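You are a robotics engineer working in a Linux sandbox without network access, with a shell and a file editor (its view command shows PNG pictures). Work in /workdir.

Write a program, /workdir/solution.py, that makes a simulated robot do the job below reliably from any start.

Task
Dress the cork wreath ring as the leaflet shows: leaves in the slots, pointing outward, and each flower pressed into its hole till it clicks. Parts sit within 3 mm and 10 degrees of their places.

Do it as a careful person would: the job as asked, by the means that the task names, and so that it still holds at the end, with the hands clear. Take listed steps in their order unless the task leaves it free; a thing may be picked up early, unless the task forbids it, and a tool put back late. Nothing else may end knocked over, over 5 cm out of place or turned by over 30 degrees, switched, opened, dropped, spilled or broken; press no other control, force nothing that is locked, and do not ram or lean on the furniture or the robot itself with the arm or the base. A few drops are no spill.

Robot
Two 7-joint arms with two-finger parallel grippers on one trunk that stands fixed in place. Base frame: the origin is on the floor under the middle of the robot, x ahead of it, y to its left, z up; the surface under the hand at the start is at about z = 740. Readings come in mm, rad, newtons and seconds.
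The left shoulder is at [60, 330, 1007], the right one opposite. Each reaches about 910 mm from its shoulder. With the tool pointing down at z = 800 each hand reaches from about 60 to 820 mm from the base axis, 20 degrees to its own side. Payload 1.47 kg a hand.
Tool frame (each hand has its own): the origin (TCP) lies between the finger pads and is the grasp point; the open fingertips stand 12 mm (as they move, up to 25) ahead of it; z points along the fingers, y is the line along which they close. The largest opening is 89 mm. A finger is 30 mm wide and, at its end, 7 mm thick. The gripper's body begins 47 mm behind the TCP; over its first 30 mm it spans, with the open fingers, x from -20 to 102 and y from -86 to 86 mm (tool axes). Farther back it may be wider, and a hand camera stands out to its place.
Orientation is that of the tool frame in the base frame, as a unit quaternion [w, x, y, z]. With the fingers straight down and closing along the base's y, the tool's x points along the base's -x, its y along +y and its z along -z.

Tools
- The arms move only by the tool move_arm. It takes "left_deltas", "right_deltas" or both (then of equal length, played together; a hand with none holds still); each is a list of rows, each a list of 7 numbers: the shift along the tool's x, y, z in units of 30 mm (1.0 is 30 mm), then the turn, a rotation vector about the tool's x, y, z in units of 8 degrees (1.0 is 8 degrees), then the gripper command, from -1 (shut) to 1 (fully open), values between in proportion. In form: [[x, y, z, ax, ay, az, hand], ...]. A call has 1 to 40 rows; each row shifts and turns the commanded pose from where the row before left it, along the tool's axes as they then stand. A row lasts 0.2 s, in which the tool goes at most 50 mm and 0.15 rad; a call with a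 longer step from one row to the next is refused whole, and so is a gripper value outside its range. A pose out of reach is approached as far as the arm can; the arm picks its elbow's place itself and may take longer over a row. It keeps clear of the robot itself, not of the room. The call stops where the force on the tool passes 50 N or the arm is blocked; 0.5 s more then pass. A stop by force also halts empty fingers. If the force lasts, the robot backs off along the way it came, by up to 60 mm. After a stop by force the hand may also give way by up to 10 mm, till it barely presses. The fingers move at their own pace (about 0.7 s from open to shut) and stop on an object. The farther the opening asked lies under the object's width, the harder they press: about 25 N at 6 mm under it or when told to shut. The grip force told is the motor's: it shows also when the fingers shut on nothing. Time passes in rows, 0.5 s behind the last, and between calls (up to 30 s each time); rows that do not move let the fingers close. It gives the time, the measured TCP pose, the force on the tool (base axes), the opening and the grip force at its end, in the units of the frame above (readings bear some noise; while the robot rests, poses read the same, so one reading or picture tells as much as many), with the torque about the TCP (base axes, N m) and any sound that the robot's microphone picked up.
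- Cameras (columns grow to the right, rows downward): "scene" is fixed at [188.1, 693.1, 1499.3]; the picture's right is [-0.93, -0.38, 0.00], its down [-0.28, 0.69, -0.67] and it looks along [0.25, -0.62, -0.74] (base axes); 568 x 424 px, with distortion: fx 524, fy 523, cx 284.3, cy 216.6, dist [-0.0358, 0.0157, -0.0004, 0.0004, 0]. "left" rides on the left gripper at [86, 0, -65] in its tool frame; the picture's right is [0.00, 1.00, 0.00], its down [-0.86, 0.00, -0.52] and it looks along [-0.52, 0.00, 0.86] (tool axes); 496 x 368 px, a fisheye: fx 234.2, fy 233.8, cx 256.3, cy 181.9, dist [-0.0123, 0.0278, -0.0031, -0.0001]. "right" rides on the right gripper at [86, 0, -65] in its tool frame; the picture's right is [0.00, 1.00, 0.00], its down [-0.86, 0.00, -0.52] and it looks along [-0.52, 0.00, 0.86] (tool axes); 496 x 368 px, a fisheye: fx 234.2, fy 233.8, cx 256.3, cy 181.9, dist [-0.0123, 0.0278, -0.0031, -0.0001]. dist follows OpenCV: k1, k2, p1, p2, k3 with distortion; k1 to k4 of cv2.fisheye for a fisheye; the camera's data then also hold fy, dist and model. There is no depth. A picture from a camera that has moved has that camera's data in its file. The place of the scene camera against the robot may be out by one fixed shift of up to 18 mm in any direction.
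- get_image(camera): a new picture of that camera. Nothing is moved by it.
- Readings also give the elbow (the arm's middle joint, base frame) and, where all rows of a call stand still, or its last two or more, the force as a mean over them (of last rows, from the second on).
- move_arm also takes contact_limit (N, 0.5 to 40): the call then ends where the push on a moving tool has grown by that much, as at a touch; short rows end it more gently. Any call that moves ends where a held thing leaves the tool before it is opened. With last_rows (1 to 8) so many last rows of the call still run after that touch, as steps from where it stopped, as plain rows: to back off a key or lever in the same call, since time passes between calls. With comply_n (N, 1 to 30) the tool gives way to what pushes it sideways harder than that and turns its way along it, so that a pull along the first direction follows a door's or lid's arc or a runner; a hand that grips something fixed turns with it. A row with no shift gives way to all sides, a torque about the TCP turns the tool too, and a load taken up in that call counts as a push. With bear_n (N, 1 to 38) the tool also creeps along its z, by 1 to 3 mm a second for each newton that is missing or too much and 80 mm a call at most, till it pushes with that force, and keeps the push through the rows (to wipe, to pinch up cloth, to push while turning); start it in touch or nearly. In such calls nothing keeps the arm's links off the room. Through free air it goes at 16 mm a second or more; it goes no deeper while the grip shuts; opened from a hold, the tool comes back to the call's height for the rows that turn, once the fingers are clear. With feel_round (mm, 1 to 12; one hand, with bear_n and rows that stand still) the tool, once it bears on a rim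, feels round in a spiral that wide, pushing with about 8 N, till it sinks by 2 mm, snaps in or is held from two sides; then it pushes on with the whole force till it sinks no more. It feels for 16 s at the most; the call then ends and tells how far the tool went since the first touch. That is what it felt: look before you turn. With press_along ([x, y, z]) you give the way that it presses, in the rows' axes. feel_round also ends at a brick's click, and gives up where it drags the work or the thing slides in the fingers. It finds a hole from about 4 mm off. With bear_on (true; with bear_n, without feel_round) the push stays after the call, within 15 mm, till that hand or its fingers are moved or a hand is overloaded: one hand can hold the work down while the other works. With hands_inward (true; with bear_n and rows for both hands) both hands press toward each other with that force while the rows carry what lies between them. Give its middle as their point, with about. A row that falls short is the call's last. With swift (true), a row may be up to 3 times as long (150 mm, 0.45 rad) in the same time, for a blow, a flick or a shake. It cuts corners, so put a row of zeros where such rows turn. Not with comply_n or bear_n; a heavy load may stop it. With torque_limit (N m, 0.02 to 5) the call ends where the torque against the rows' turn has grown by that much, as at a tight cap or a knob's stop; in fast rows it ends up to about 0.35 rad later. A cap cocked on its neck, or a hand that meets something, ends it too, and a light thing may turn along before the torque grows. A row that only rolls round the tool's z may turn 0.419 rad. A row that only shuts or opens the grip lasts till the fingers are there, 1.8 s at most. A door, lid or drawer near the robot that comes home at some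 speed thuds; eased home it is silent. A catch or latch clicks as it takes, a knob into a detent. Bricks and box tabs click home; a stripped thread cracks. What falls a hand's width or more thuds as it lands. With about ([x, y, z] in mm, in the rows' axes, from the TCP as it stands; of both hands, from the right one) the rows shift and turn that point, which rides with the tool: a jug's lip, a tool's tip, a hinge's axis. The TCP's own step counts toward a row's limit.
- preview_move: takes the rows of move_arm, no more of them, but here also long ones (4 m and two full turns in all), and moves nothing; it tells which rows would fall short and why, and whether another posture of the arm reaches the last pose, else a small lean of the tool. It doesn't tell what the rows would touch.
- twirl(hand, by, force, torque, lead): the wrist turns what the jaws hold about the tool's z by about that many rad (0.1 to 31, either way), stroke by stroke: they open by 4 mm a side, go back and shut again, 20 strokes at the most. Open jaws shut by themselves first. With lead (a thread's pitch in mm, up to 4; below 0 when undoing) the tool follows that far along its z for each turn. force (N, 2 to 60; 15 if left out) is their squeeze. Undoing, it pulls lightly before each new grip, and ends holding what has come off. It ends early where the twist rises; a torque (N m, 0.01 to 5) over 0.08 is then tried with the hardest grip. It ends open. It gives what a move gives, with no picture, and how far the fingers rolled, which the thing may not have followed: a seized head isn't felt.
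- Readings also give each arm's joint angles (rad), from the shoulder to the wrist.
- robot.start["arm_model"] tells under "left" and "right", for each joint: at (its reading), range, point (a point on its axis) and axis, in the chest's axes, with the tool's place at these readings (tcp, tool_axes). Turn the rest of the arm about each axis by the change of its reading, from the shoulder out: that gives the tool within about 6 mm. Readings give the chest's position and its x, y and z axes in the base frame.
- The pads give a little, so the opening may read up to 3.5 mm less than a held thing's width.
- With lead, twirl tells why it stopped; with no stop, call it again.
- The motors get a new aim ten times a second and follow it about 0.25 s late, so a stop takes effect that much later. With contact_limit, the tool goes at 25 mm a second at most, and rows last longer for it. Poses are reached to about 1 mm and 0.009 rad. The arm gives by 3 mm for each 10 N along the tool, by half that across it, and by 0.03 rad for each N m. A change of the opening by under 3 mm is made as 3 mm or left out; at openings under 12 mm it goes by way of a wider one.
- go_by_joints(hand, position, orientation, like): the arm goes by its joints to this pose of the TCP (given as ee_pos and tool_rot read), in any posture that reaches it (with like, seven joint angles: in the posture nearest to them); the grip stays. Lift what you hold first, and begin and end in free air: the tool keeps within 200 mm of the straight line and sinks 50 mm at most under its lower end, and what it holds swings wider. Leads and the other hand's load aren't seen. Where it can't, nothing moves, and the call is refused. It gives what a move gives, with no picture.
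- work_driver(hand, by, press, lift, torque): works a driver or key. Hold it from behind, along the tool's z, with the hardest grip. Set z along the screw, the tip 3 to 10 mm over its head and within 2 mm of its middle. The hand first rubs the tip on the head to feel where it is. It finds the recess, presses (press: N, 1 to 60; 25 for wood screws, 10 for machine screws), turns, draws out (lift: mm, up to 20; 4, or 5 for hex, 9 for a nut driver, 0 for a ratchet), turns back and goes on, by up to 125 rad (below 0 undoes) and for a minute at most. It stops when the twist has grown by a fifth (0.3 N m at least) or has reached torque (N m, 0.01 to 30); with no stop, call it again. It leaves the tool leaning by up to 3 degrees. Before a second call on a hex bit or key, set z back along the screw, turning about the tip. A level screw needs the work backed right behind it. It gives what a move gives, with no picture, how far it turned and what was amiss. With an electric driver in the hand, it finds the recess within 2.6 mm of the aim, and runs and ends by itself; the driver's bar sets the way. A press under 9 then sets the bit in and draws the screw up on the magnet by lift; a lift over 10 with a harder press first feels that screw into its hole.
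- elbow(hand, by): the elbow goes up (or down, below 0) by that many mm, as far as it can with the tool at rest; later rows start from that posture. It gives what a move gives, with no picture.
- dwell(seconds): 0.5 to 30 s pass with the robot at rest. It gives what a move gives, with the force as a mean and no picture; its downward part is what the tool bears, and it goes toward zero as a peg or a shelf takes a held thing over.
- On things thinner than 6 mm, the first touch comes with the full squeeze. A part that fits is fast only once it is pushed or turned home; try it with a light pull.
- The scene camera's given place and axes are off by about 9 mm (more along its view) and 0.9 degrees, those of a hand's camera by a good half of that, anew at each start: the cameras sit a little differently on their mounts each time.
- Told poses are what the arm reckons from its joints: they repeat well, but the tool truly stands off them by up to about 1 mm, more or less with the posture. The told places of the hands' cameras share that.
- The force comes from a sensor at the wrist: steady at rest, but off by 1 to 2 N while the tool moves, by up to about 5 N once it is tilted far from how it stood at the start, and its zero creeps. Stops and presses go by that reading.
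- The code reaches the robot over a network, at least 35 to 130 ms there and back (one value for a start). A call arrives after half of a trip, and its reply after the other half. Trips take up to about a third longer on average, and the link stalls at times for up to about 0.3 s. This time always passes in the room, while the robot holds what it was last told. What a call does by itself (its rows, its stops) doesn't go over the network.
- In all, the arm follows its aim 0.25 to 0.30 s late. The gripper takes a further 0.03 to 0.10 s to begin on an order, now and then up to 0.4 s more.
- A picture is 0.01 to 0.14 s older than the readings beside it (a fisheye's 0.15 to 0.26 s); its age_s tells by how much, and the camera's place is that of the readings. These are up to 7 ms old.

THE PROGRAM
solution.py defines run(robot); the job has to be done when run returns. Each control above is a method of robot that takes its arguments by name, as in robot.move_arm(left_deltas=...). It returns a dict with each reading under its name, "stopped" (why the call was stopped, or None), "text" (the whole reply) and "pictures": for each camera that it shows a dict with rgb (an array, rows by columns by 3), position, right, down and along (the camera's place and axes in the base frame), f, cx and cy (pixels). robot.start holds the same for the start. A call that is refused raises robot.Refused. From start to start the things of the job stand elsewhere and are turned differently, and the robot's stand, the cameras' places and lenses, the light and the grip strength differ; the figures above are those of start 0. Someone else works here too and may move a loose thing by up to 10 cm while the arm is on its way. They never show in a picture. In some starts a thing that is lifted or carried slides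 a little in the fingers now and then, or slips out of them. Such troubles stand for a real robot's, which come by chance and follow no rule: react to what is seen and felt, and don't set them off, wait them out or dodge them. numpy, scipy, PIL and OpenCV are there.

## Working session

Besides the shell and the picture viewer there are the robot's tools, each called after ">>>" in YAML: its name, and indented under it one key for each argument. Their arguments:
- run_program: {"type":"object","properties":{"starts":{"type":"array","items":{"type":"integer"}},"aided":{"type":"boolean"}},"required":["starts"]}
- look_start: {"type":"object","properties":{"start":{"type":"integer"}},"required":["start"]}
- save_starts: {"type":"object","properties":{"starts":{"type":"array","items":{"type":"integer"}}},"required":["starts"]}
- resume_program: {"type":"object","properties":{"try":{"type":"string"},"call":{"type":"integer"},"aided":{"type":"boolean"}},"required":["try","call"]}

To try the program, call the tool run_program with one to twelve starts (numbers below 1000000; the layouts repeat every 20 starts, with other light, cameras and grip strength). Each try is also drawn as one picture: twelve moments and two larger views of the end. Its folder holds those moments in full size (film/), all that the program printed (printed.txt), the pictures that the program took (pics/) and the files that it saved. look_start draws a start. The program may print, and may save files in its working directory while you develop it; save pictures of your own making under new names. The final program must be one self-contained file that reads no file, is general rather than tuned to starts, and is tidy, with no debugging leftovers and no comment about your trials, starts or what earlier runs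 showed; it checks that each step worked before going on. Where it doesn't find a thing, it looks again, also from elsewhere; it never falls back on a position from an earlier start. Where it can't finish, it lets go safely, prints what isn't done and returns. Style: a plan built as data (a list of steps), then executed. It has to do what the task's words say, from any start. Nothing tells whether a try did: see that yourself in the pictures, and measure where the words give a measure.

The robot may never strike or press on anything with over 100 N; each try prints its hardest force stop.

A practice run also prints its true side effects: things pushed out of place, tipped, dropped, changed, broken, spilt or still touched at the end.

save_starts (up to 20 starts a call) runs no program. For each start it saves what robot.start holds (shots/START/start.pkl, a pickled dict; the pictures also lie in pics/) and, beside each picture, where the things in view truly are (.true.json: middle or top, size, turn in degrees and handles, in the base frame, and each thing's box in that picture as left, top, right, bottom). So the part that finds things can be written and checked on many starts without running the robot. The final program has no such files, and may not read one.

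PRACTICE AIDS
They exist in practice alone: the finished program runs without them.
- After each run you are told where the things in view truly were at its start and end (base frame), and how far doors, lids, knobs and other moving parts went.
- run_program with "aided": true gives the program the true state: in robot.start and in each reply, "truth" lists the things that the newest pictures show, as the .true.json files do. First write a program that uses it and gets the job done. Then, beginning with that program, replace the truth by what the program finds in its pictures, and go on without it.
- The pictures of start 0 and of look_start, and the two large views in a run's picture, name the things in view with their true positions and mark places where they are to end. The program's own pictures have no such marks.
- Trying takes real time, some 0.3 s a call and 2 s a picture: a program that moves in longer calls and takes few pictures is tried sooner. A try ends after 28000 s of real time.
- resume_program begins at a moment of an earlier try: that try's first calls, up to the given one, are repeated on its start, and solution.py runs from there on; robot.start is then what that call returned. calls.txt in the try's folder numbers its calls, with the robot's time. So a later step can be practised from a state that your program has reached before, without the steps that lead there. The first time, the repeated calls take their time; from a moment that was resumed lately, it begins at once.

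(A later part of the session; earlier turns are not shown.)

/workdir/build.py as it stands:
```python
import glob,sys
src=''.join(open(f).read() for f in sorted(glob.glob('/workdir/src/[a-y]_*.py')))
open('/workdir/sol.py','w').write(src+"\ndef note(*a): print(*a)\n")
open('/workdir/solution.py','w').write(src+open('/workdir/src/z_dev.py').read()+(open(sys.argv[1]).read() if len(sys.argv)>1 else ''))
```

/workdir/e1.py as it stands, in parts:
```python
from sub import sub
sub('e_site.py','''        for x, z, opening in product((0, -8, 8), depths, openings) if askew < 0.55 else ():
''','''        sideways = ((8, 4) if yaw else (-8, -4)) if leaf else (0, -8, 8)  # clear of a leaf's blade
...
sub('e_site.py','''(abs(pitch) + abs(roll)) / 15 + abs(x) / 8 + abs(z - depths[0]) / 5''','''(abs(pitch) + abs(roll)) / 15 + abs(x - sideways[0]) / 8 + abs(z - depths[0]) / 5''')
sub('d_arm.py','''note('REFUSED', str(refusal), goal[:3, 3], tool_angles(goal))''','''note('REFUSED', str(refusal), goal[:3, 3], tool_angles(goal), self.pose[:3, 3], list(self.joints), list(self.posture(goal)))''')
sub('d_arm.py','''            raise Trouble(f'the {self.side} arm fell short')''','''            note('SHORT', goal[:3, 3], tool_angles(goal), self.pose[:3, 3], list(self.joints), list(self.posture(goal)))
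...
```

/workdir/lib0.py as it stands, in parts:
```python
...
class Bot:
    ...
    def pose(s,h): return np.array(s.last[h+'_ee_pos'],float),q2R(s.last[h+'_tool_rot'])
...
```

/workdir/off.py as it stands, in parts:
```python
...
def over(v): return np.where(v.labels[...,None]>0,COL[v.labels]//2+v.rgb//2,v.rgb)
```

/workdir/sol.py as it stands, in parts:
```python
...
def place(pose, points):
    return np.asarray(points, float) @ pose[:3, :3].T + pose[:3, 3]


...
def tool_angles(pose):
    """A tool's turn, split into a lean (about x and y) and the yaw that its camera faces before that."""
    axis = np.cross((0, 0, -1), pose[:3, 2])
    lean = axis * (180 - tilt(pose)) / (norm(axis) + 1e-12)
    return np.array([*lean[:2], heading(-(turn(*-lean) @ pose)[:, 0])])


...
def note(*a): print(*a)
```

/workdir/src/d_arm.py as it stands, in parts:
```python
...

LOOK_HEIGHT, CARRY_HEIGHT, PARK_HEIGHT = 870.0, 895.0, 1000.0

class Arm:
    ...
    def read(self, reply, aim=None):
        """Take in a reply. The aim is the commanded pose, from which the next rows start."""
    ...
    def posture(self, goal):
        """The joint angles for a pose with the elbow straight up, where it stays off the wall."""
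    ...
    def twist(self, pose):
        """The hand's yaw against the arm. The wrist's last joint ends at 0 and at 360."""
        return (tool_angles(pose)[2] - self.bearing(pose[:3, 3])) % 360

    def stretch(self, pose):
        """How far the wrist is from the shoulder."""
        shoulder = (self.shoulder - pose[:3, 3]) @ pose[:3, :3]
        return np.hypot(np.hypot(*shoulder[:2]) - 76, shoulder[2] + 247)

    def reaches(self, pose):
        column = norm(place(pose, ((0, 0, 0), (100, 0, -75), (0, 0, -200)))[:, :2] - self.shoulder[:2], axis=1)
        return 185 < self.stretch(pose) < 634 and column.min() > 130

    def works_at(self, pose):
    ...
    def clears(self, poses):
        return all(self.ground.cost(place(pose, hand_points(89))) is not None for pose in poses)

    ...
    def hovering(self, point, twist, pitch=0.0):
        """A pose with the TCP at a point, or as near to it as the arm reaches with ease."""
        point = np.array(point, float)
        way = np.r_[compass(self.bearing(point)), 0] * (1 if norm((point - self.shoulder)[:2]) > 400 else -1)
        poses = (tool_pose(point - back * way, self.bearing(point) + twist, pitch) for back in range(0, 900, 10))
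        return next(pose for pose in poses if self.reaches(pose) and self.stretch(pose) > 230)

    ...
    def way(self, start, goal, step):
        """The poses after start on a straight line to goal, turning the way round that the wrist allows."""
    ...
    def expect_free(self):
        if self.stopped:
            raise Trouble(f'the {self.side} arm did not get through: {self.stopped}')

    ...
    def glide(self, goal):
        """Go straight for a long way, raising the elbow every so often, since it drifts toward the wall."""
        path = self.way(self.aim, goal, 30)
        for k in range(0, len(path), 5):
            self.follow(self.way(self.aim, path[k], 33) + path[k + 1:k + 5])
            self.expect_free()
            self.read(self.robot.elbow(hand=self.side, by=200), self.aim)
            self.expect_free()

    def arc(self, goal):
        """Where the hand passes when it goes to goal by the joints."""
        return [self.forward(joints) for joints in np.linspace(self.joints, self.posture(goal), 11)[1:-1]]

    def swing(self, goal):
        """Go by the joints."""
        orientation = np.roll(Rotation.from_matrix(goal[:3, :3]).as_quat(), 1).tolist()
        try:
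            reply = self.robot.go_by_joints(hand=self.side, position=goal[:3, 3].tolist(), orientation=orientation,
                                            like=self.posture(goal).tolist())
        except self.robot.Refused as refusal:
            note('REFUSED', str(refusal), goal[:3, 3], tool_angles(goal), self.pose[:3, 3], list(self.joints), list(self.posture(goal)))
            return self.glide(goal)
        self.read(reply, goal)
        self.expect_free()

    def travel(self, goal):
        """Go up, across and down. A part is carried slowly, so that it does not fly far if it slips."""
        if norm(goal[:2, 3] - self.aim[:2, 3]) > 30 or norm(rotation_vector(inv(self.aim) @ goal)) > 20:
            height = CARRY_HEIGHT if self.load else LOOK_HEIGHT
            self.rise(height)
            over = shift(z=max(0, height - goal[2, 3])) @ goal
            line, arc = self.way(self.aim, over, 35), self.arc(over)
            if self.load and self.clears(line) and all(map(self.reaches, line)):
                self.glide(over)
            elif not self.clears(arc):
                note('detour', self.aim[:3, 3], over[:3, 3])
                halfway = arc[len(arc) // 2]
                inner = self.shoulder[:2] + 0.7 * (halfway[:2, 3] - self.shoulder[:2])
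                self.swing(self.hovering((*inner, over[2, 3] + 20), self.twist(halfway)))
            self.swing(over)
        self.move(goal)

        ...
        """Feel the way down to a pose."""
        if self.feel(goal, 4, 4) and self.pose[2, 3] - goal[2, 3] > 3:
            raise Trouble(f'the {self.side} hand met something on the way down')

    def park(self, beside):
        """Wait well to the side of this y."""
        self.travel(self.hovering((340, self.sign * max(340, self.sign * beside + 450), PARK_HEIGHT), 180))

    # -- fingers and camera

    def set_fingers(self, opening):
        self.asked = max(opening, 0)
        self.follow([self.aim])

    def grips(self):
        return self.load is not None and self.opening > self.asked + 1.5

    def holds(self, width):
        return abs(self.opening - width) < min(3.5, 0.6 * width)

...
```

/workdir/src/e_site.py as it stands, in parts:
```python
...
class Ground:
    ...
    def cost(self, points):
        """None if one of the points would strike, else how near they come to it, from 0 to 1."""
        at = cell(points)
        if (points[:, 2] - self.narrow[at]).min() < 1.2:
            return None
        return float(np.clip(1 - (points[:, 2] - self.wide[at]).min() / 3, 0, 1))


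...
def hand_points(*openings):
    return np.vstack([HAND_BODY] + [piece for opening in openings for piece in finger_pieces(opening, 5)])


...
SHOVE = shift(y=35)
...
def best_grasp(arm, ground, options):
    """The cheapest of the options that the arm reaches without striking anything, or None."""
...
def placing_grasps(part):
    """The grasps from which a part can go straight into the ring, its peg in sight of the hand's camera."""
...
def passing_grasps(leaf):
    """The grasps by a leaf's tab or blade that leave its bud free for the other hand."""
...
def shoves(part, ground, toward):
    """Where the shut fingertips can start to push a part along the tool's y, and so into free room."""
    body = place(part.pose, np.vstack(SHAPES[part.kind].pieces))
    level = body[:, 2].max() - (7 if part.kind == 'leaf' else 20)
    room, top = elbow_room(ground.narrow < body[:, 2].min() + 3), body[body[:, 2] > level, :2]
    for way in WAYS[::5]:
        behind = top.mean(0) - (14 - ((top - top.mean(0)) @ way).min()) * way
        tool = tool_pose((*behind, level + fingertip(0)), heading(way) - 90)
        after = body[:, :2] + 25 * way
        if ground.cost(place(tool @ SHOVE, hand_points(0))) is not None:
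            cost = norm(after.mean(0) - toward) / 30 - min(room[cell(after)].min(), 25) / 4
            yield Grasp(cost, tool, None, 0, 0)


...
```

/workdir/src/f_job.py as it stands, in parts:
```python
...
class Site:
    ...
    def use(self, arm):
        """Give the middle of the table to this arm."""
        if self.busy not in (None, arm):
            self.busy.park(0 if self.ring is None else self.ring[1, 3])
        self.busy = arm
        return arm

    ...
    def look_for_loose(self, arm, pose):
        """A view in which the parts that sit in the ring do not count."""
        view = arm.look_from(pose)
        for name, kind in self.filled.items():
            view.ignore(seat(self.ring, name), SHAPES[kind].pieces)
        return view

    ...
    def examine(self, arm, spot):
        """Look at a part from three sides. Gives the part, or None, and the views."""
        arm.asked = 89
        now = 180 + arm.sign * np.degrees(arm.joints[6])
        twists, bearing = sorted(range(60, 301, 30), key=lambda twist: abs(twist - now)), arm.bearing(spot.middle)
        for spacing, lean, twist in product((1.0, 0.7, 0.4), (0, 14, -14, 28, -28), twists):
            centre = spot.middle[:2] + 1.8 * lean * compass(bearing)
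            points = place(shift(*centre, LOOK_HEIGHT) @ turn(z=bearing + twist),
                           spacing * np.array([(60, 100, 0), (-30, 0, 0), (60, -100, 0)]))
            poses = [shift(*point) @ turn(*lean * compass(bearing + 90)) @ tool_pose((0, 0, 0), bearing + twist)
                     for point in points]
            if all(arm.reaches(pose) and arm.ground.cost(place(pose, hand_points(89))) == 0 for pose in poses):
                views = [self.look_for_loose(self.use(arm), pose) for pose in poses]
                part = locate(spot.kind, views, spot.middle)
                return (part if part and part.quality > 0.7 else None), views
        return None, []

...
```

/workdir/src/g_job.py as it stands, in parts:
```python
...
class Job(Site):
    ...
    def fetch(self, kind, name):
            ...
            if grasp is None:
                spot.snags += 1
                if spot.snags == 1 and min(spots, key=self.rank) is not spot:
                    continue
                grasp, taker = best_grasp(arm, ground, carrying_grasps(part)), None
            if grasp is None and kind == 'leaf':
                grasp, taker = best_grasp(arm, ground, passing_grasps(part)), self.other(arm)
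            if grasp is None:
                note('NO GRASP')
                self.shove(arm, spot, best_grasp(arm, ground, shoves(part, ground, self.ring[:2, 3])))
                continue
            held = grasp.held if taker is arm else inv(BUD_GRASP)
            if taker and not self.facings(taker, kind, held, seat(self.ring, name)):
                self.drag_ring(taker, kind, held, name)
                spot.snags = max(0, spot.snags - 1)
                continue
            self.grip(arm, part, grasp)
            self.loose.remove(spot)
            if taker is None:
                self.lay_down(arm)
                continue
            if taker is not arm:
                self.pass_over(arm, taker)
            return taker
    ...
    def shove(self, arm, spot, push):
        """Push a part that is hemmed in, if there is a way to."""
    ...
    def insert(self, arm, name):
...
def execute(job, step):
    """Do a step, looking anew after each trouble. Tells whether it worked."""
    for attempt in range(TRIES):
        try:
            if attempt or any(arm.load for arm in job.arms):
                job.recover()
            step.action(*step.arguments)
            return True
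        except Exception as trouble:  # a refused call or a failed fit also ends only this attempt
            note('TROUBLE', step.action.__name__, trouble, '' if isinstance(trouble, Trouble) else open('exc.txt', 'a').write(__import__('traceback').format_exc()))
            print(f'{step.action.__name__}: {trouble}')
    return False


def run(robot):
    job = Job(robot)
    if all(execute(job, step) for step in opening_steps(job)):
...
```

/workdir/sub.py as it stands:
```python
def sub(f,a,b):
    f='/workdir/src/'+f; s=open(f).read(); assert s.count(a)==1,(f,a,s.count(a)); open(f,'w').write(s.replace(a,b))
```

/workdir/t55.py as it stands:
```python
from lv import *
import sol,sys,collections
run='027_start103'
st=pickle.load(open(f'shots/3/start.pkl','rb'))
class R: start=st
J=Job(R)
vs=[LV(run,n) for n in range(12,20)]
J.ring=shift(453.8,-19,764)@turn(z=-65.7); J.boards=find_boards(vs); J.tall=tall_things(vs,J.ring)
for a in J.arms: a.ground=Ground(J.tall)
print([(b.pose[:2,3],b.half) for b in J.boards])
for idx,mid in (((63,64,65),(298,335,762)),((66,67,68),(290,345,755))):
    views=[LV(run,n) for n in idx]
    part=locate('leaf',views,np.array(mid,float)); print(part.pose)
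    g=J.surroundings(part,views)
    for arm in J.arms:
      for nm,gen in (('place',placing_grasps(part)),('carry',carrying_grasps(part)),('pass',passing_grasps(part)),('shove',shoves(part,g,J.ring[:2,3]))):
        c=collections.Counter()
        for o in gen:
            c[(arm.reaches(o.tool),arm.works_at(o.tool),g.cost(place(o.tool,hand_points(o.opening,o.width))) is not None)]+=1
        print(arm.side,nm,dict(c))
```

```bash
cd /workdir; cut -c1-330 runs/028_start3/log.txt; ls runs/028_start3/pics
```

```text
13s p-1 high left [340.7 400.0 1269.6] (-0.24 -0.39 -0.00 1.51 -0.00 2.02 0.00)
17s p0 cross ok right (300 300 870) 180 242.10
19s p0 skip (280 350 870) 120
19s p0 skip (280 350 870) 240
19s p0 skip (250 380 870) 180
24s p0 cross ok right (240 300 870) 60 182.72
32s p0 cross ok right (240 300 870) 300 99.38
40s p0 cross ok right (230 200 870) 120 214.21
46s p0 cross ok right (220 120 870) 240 164.40
53s p0 cross ok right (200 250 870) 180 161.46
68s p0 high right [340.3 -400.1 1269.9] (-0.24 -0.39 -0.00 1.51 0.00 2.02 -0.00)
74s p1 cross ok left (300 -300 870) 180 241.83
78s p1 skip (280 -350 870) 120
78s p1 skip (280 -350 870) 240
78s p1 skip (250 -380 870) 180
82s p1 cross ok left (240 -300 870) 60 99.11
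91s p1 cross ok left (240 -300 870) 300 182.45
98s p1 cross ok left (230 -200 870) 120 117.01
105s p1 cross ok left (220 -120 870) 240 263.97
110s p1 cross ok left (200 -250 870) 180 161.21
137s p1 right elbow 9.2s -0.05 -0.23 0.12>-0.05 -0.23 0.12 0.12 -0.02 0.25>0.12 -0.02 0.25 0.24 0.29 0.36>0.24 0.29 0.36 0.30 0.44 0.40>0.30 0.44 0.40
156s p1 right swing 11.1s -0.05 -0.23 0.12>0.02 -0.23 0.04 0.19 -0.01 0.18>0.19 -0.01 0.18 0.30 0.29 0.30>0.53 0.28 0.05 0.55 0.42 0.10>0.63 0.41 0.02
171s p1 right none 6.0s -0.07 -0.22 0.13>-0.07 -0.22 0.13 0.11 -0.01 0.26>0.11 -0.01 0.26 0.24 0.30 0.38>0.24 0.30 0.38 0.29 0.44 0.41>0.29 0.44 0.41
181s p1 right elbow 4.9s 0.17 -0.34 0.26>0.17 -0.34 0.26 0.13 -0.13 0.47>0.13 -0.14 0.47
192s p1 right swing 5.2s 0.16 -0.34 0.27>0.42 -0.33 0.01 0.40 -0.12 0.20>0.52 -0.12 0.08
201s p1 right none 3.2s 0.17 -0.34 0.26>0.17 -0.34 0.26 0.12 -0.13 0.47>0.12 -0.13 0.47
216s p1 right elbow 9.3s -0.24 -0.23 0.16>-0.24 -0.23 0.16 -0.09 0.06 0.30>-0.10 0.06 0.30 0.05 0.42 0.37>0.05 0.42 0.37 0.14 0.59 0.38>0.14 0.59 0.38
233s p1 right swing 9.6s -0.23 -0.23 0.16>-0.08 -0.23 0.01 0.06 0.05 0.14>0.06 0.05 0.14 0.18 0.41 0.23>0.33 0.40 0.05 0.39 0.57 0.05>0.42 0.56 0.01
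247s p1 right none 5.9s -0.23 -0.23 0.16>-0.23 -0.23 0.16 -0.09 0.06 0.29>-0.09 0.06 0.29 0.06 0.42 0.37>0.06 0.42 0.37 0.14 0.60 0.38>0.14 0.60 0.38
267s p1 right elbow 11.8s 0.15 -0.21 0.19>0.15 -0.21 0.19 0.15 -0.01 0.31>0.15 -0.02 0.31 0.25 0.20 0.32>0.25 0.20 0.32 0.42 0.41 0.23>0.42 0.41 0.23 0.46 0.45 0.21>0.46 0.45 0.21
286s p1 right swing 11.8s 0.15 -0.21 0.19>0.28 -0.21 0.06 0.28 -0.01 0.18>0.28 -0.01 0.18 0.37 0.19 0.19>0.47 0.18 0.08 0.67 0.40 -0.05>0.63 0.40 -0.01 0.65 0.45 -0.02>0.65 0.45 -0.02
301s p1 right none 7.5s 0.15 -0.21 0.19>0.15 -0.21 0.19 0.15 -0.01 0.31>0.15 -0.01 0.31 0.25 0.19 0.32>0.25 0.19 0.32 0.42 0.41 0.24>0.42 0.41 0.24 0.46 0.45 0.21>0.46 0.45 0.21
319s p1 right elbow 9.6s -0.31 -0.36 0.24>-0.31 -0.36 0.23 -0.31 -0.31 0.50>-0.31 -0.31 0.50 -0.41 -0.17 0.82>-0.40 -0.17 0.82 -0.38 0.06 0.96>-0.38 0.06 0.96
337s p1 right swing 10.5s -0.31 -0.36 0.24>-0.06 -0.35 -0.01 -0.05 -0.28 0.25>0.19 -0.27 0.01 0.20 -0.12 0.23>0.35 -0.12 0.08 0.40 0.04 0.18>0.40 0.04 0.18
352s p1 right none 6.1s -0.32 -0.36 0.24>-0.32 -0.36 0.24 -0.32 -0.31 0.51>-0.32 -0.31 0.51 -0.36 -0.16 0.78>-0.36 -0.16 0.78 -0.33 0.06 0.91>-0.33 0.06 0.91
368s p1 left elbow 4.9s 0.32 -0.02 0.15>0.32 -0.02 0.15 0.43 0.37 0.20>0.43 0.37 0.20
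380s p1 left swing 5.3s 0.31 -0.02 0.15>0.31 -0.02 0.15 0.43 0.37 0.21>0.55 0.36 0.07
389s p1 left none 3.2s 0.32 -0.02 0.14>0.32 -0.02 0.14 0.44 0.37 0.20>0.44 0.37 0.20
402s p1 left elbow 5.9s 0.09 -0.23 0.28>0.09 -0.23 0.28 0.18 0.05 0.47>0.18 0.05 0.47
416s p1 left swing 5.4s 0.09 -0.23 0.29>0.31 -0.22 0.07 0.41 0.04 0.26>0.40 0.04 0.26
425s p1 left none 3.2s 0.09 -0.22 0.29>0.09 -0.22 0.29 0.18 0.05 0.48>0.18 0.05 0.48
441s p1 left elbow 8.4s 0.21 -0.20 0.08>0.21 -0.20 0.08 0.29 0.21 0.16>0.29 0.21 0.16 0.34 0.58 0.23>0.34 0.58 0.23
455s p1 left swing 7.6s 0.22 -0.20 0.08>0.29 -0.20 0.00 0.37 0.21 0.08>0.45 0.21 -0.00 0.46 0.57 0.09>0.50 0.57 0.02
467s p1 left none 5.6s 0.22 -0.20 0.08>0.22 -0.20 0.08 0.30 0.21 0.15>0.30 0.21 0.15 0.35 0.58 0.23>0.35 0.58 0.23
483s p1 left elbow 8.6s -0.35 -0.64 0.37>-0.22 -0.61 0.24 -0.20 -0.40 0.62>0.08 -0.35 0.34 0.08 -0.05 0.56>0.08 -0.06 0.56
498s p1 left swing 7.9s -0.35 -0.63 0.38>0.01 -0.59 0.01 0.06 -0.34 0.36>0.41 -0.32 0.02 0.44 -0.05 0.19>0.44 -0.05 0.19
511s p1 left none 5.7s -0.36 -0.63 0.37>-0.36 -0.63 0.37 -0.39 -0.45 0.80>-0.39 -0.45 0.80 -0.65 -0.15 1.26>-0.65 -0.15 1.26
530s p1 left elbow 10.5s -0.20 -0.35 0.19>-0.20 -0.35 0.19 -0.04 -0.10 0.37>-0.04 -0.11 0.36 0.11 0.25 0.47>0.11 0.26 0.47 0.25 0.50 0.48>0.46 0.46 0.22
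547s p1 left swing 10.7s -0.19 -0.36 0.19>-0.02 -0.35 0.01 0.15 -0.10 0.18>0.33 -0.10 0.00 0.44 0.23 0.12>0.53 0.23 0.03 0.57 0.46 0.08>0.61 0.46 0.04
561s p1 left none 5.9s -0.20 -0.35 0.20>-0.20 -0.35 0.20 -0.04 -0.10 0.37>-0.04 -0.10 0.37 0.11 0.25 0.47>0.11 0.25 0.47 0.24 0.50 0.49>0.24 0.50 0.49
000_left.json
000_left.png
000_right.json
000_right.png
000_scene.json
000_scene.png
008_scene.json
008_scene.png
009_left.json
009_left.png
050_scene.json
050_scene.png
051_right.json
051_right.png
```

```bash
cd /workdir; python3 -c "
import cv2,numpy as np
p='runs/028_start3/pics/'
a=[cv2.resize(cv2.imread(p+f),(496,368)) for f in ('008_scene.png','009_left.png','050_scene.png','051_right.png')]
cv2.imwrite('v/m.png',np.vstack([np.hstack(a[:2]),np.hstack(a[2:])]))"
```

```text
(no output)
```

View /workdir/v/m.png

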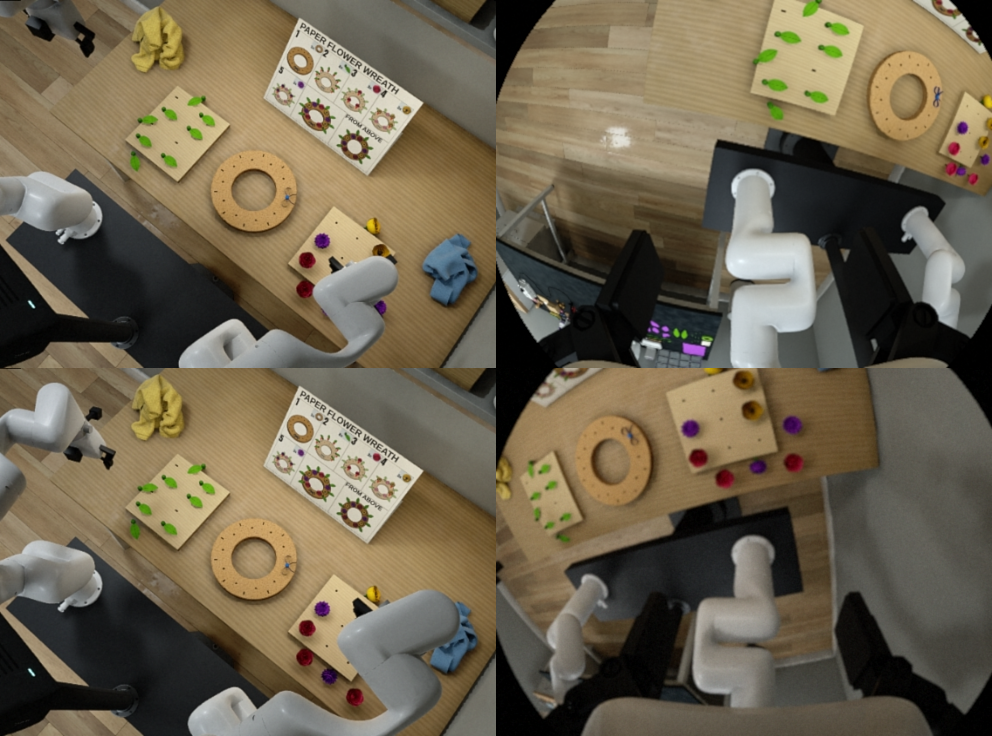

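```bash
cd /workdir; cat > e.py <<'E'
from sub import sub
sub('d_arm.py','''LOOK_HEIGHT, CARRY_HEIGHT, PARK_HEIGHT = 870.0, 895.0, 1000.0''','''LOOK_HEIGHT, CARRY_HEIGHT, PARK_HEIGHT, ALOFT = 870.0, 895.0, 1000.0, 1270.0''')
sub('d_arm.py','''        column = norm(place(pose, ((0, 0, 0), (100, 0, -75), (0, 0, -200)))[:, :2] - self.shoulder[:2], axis=1)
        return 185 < self.stretch(pose) < 634 and column.min() > 130
''','''        """Whether a pose is within the arm's stretch, and clear of the columns under both shoulders."""
        hand = place(pose, ((0, 0, 0), (100, 0, -75), (0, 0, -200)))[:, :2]
        own, other = (norm(hand - self.shoulder[:2] * (1, side), axis=1).min() for side in (1, -1))
        return 185 < self.stretch(pose) < 634 and own > 130 and other > 160
''')
sub('d_arm.py','''        """Go straight for a long way, raising the elbow every so often, since it drifts toward the wall."""''','''        """Go straight for a long way, setting the elbow up again every so often, since it drifts toward the wall."""''')
sub('d_arm.py','''            self.read(self.robot.elbow(hand=self.side, by=200), self.aim)
            self.expect_free()
''','''            if abs(self.posture(self.aim) - self.joints).max() > 1.2 or not self.swing(self.aim):
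                self.read(self.robot.elbow(hand=self.side, by=200), self.aim)
                self.expect_free()
                note('ELBOW', self.aim[:3, 3], tool_angles(self.aim), list(self.joints), list(self.posture(self.aim)))
''')
sub('d_arm.py','''        """Go by the joints."""''','''        """Go by the joints. Tells whether there was a way."""''')
sub('d_arm.py','''            return self.glide(goal)
        self.read(reply, goal)
        self.expect_free()
''','''            return False
        self.read(reply, goal)
        self.expect_free()
        return True
''')
sub('d_arm.py','''            line, arc = self.way(self.aim, over, 35), self.arc(over)
            if self.load and self.clears(line) and all(map(self.reaches, line)):
                self.glide(over)
            elif not self.clears(arc):
                note('detour', self.aim[:3, 3], over[:3, 3])
                halfway = arc[len(arc) // 2]
                inner = self.shoulder[:2] + 0.7 * (halfway[:2, 3] - self.shoulder[:2])
                self.swing(self.hovering((*inner, over[2, 3] + 20), self.twist(halfway)))
            self.swing(over)
''','''            line, arc, stations = self.way(self.aim, over, 35), self.arc(over), [over]
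            slowly = self.load and self.clears(line) and all(map(self.reaches, line))
            if not slowly and not self.clears(arc):
                note('detour', self.aim[:3, 3], over[:3, 3])
                halfway = arc[len(arc) // 2]
                inner = self.shoulder[:2] + 0.7 * (halfway[:2, 3] - self.shoulder[:2])
                stations.insert(0, self.hovering((*inner, over[2, 3] + 20), self.twist(halfway)))
            for station in stations:
                if slowly or not self.swing(station):
                    self.glide(station)
''')
sub('d_arm.py','''    # -- fingers and camera
''','''    def make_way(self, point):
        """Go up high if the other arm is to work at a point near this hand."""
        if self.sign * (self.pose[1, 3] - point[1]) < 330 and self.pose[2, 3] < ALOFT - 50:
            self.travel(self.hovering((340, self.sign * 400, ALOFT), 180))

    # -- fingers and camera
''')
sub('f_job.py','''                views = [self.look_for_loose(self.use(arm), pose) for pose in poses]
''','''                self.other(self.use(arm)).make_way(spot.middle)
                views = [self.look_for_loose(arm, pose) for pose in poses]
''')
sub('g_job.py','''                note('NO GRASP')
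                self.shove(arm, spot, best_grasp(arm, ground, shoves(part, ground, self.ring[:2, 3])))
                continue
''','''                note('NO GRASP')
                others = chain(placing_grasps(part), passing_grasps(part) if kind == 'leaf' else ())
                if spot.snags < 3 and best_grasp(self.other(arm), ground, others):
                    spot.snags = 2
                else:
                    self.shove(arm, spot, best_grasp(arm, ground, shoves(part, ground, self.ring[:2, 3])))
                continue
''')
sub('e_site.py','''        if ground.cost(place(tool @ SHOVE, hand_points(0))) is not None:
''','''        to_the_edge = way[0] < -0.1 and after[:, 0].mean() < toward[0] - 70
        if not to_the_edge and ground.cost(place(tool @ SHOVE, hand_points(0))) is not None:
''')
E
python3 e.py; python3 build.py; python3 t55.py | tail -22; grep -n -B14 -A8 "did not shut" runs/027_start119/log.txt | cut -c1-220; cat runs/027_start119/stops.txt
```

```text
 [ -0.31  -0.01   0.95 753.82]
 [  0.     0.     0.     1.  ]]
left place {(np.False_, np.False_, False): 11, (np.False_, np.False_, True): 31}
left carry {(np.False_, np.False_, False): 26, (np.False_, np.False_, True): 34, (np.True_, np.True_, False): 36}
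left pass {}
left shove {(np.False_, np.False_, True): 7}
right place {(np.True_, np.True_, False): 11, (np.True_, np.True_, True): 27, (np.True_, np.False_, True): 4}
right carry {(np.False_, np.False_, False): 52, (np.False_, np.False_, True): 8, (np.True_, np.True_, False): 10, (np.True_, np.True_, True): 26}
right pass {}
right shove {(np.False_, np.False_, True): 5, (np.True_, np.False_, True): 2}
[[ -0.53   0.13  -0.84 298.99]
 [ -0.81   0.21   0.54 362.04]
 [  0.24   0.97  -0.   746.7 ]
 [  0.     0.     0.     1.  ]]
left place {}
left carry {}
left pass {(np.False_, np.False_, True): 12}
left shove {(np.False_, np.False_, True): 7}
right place {}
right carry {}
right pass {(np.True_, np.True_, True): 12}
right shove {(np.True_, np.False_, True): 1, (np.True_, np.True_, True): 1, (np.False_, np.False_, True): 5}
127-918s p111 grip 2.90 [-0.3 1.0 2.2] [-0.3 0.1 0.8]
128-944s p112 pass (-0.10 0.17 0.26 2.39 1.68 1.45 0.57) (-0.04 0.14 0.13 2.40 1.63 1.51 -2.54) 2.90 
129-949s p113 passed [0.4 -0.7 0.3] 13.90 [2.2 -1.2 0.6] [-1.1 1.2 -1.6] 
130-970s p114 held [-1.8 -0.3 -0.2] [0.0 2.0 -0.0]
131-970s p114 try slot 5 0
132-976s p114   push 3 [-0.3 0.3 0.2] [0.4 0.6 1.2] False
133-979s p114   push 6 [0.1 0.1 -7.8] [0.1 0.9 1.1] False
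134-981s p114   push 6 [-0.2 0.1 -10.9] [0.3 1.0 1.6] False
135-983s p114   push 5 [0.4 0.2 -11.0] [0.3 0.7 1.0] False
136-985s p114   push 8 [0.3 0.2 -11.0] [-0.1 0.2 1.3] False
137-987s p115 check [1.8 -0.2 0.0] [0.0 -0.0 -0.4] 0.99
138-998s p118 part leaf [462.6 295.0 764.4] 88.07 0.96 -80.52 0.90 None
139-1003s p119 still 0.93 [18.1 4.7 -81.4] 0.21
140-1007s p119 grip 4.80 [-0.2 -0.1 0.7] [0.2 0.5 -0.4]
141:1008s p119 TROUBLE put the fingers did not shut on the leaf as they should 
142-1017s p120 ring [451.5 5.0] 57.95
143-1053s p128 board [452.5 332.5] 1.50 0.79
144-1053s p128 board [455.0 -297.5] 0.00 0.76
145-1053s p128 loose ((l [452.0 292.0] 0) (r [302.0 -368.0] 0) (r [530.0 -300.0] 0) (r [378.0 -225.0] 0) (p [535.0 -425.0] 0) (p [452.0 -378.0] 0) (p [385.0 -468.0] 0) (p [690.0 608.0] 0) (d [305.0 -235.0] 0) (d [380.0 -
146-1066s p131 part leaf [457.9 295.6 764.0] 91.62 0.96 -84.77 0.93 None
147-1072s p132 still 0.79 [19.8 0.4 95.9] 0.37
148-1076s p132 grip 4.30 [0.6 0.5 0.3] [-0.2 -0.2 -0.0]
149-1097s p133 pass (0.38 -0.06 0.01 2.15 0.94 0.94 -0.15) (0.23 -0.19 0.13 2.28 0.96 0.97 2.35) 4.30 
193s stopped in row 4 (left hand): the held thing left the tool; the commanded pose is now the measured one | ['heard: thud']
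```

```bash
cd /workdir; cat > e.py <<'E'
from sub import sub
sub('d_arm.py','''        return abs(self.opening - width) < min(3.5, 0.6 * width)''','''        return max(width - 3.5, 0.4 * width) < self.opening < width + 3.5''')
E
python3 e.py; python3 build.py
```

```text
(no output)
```

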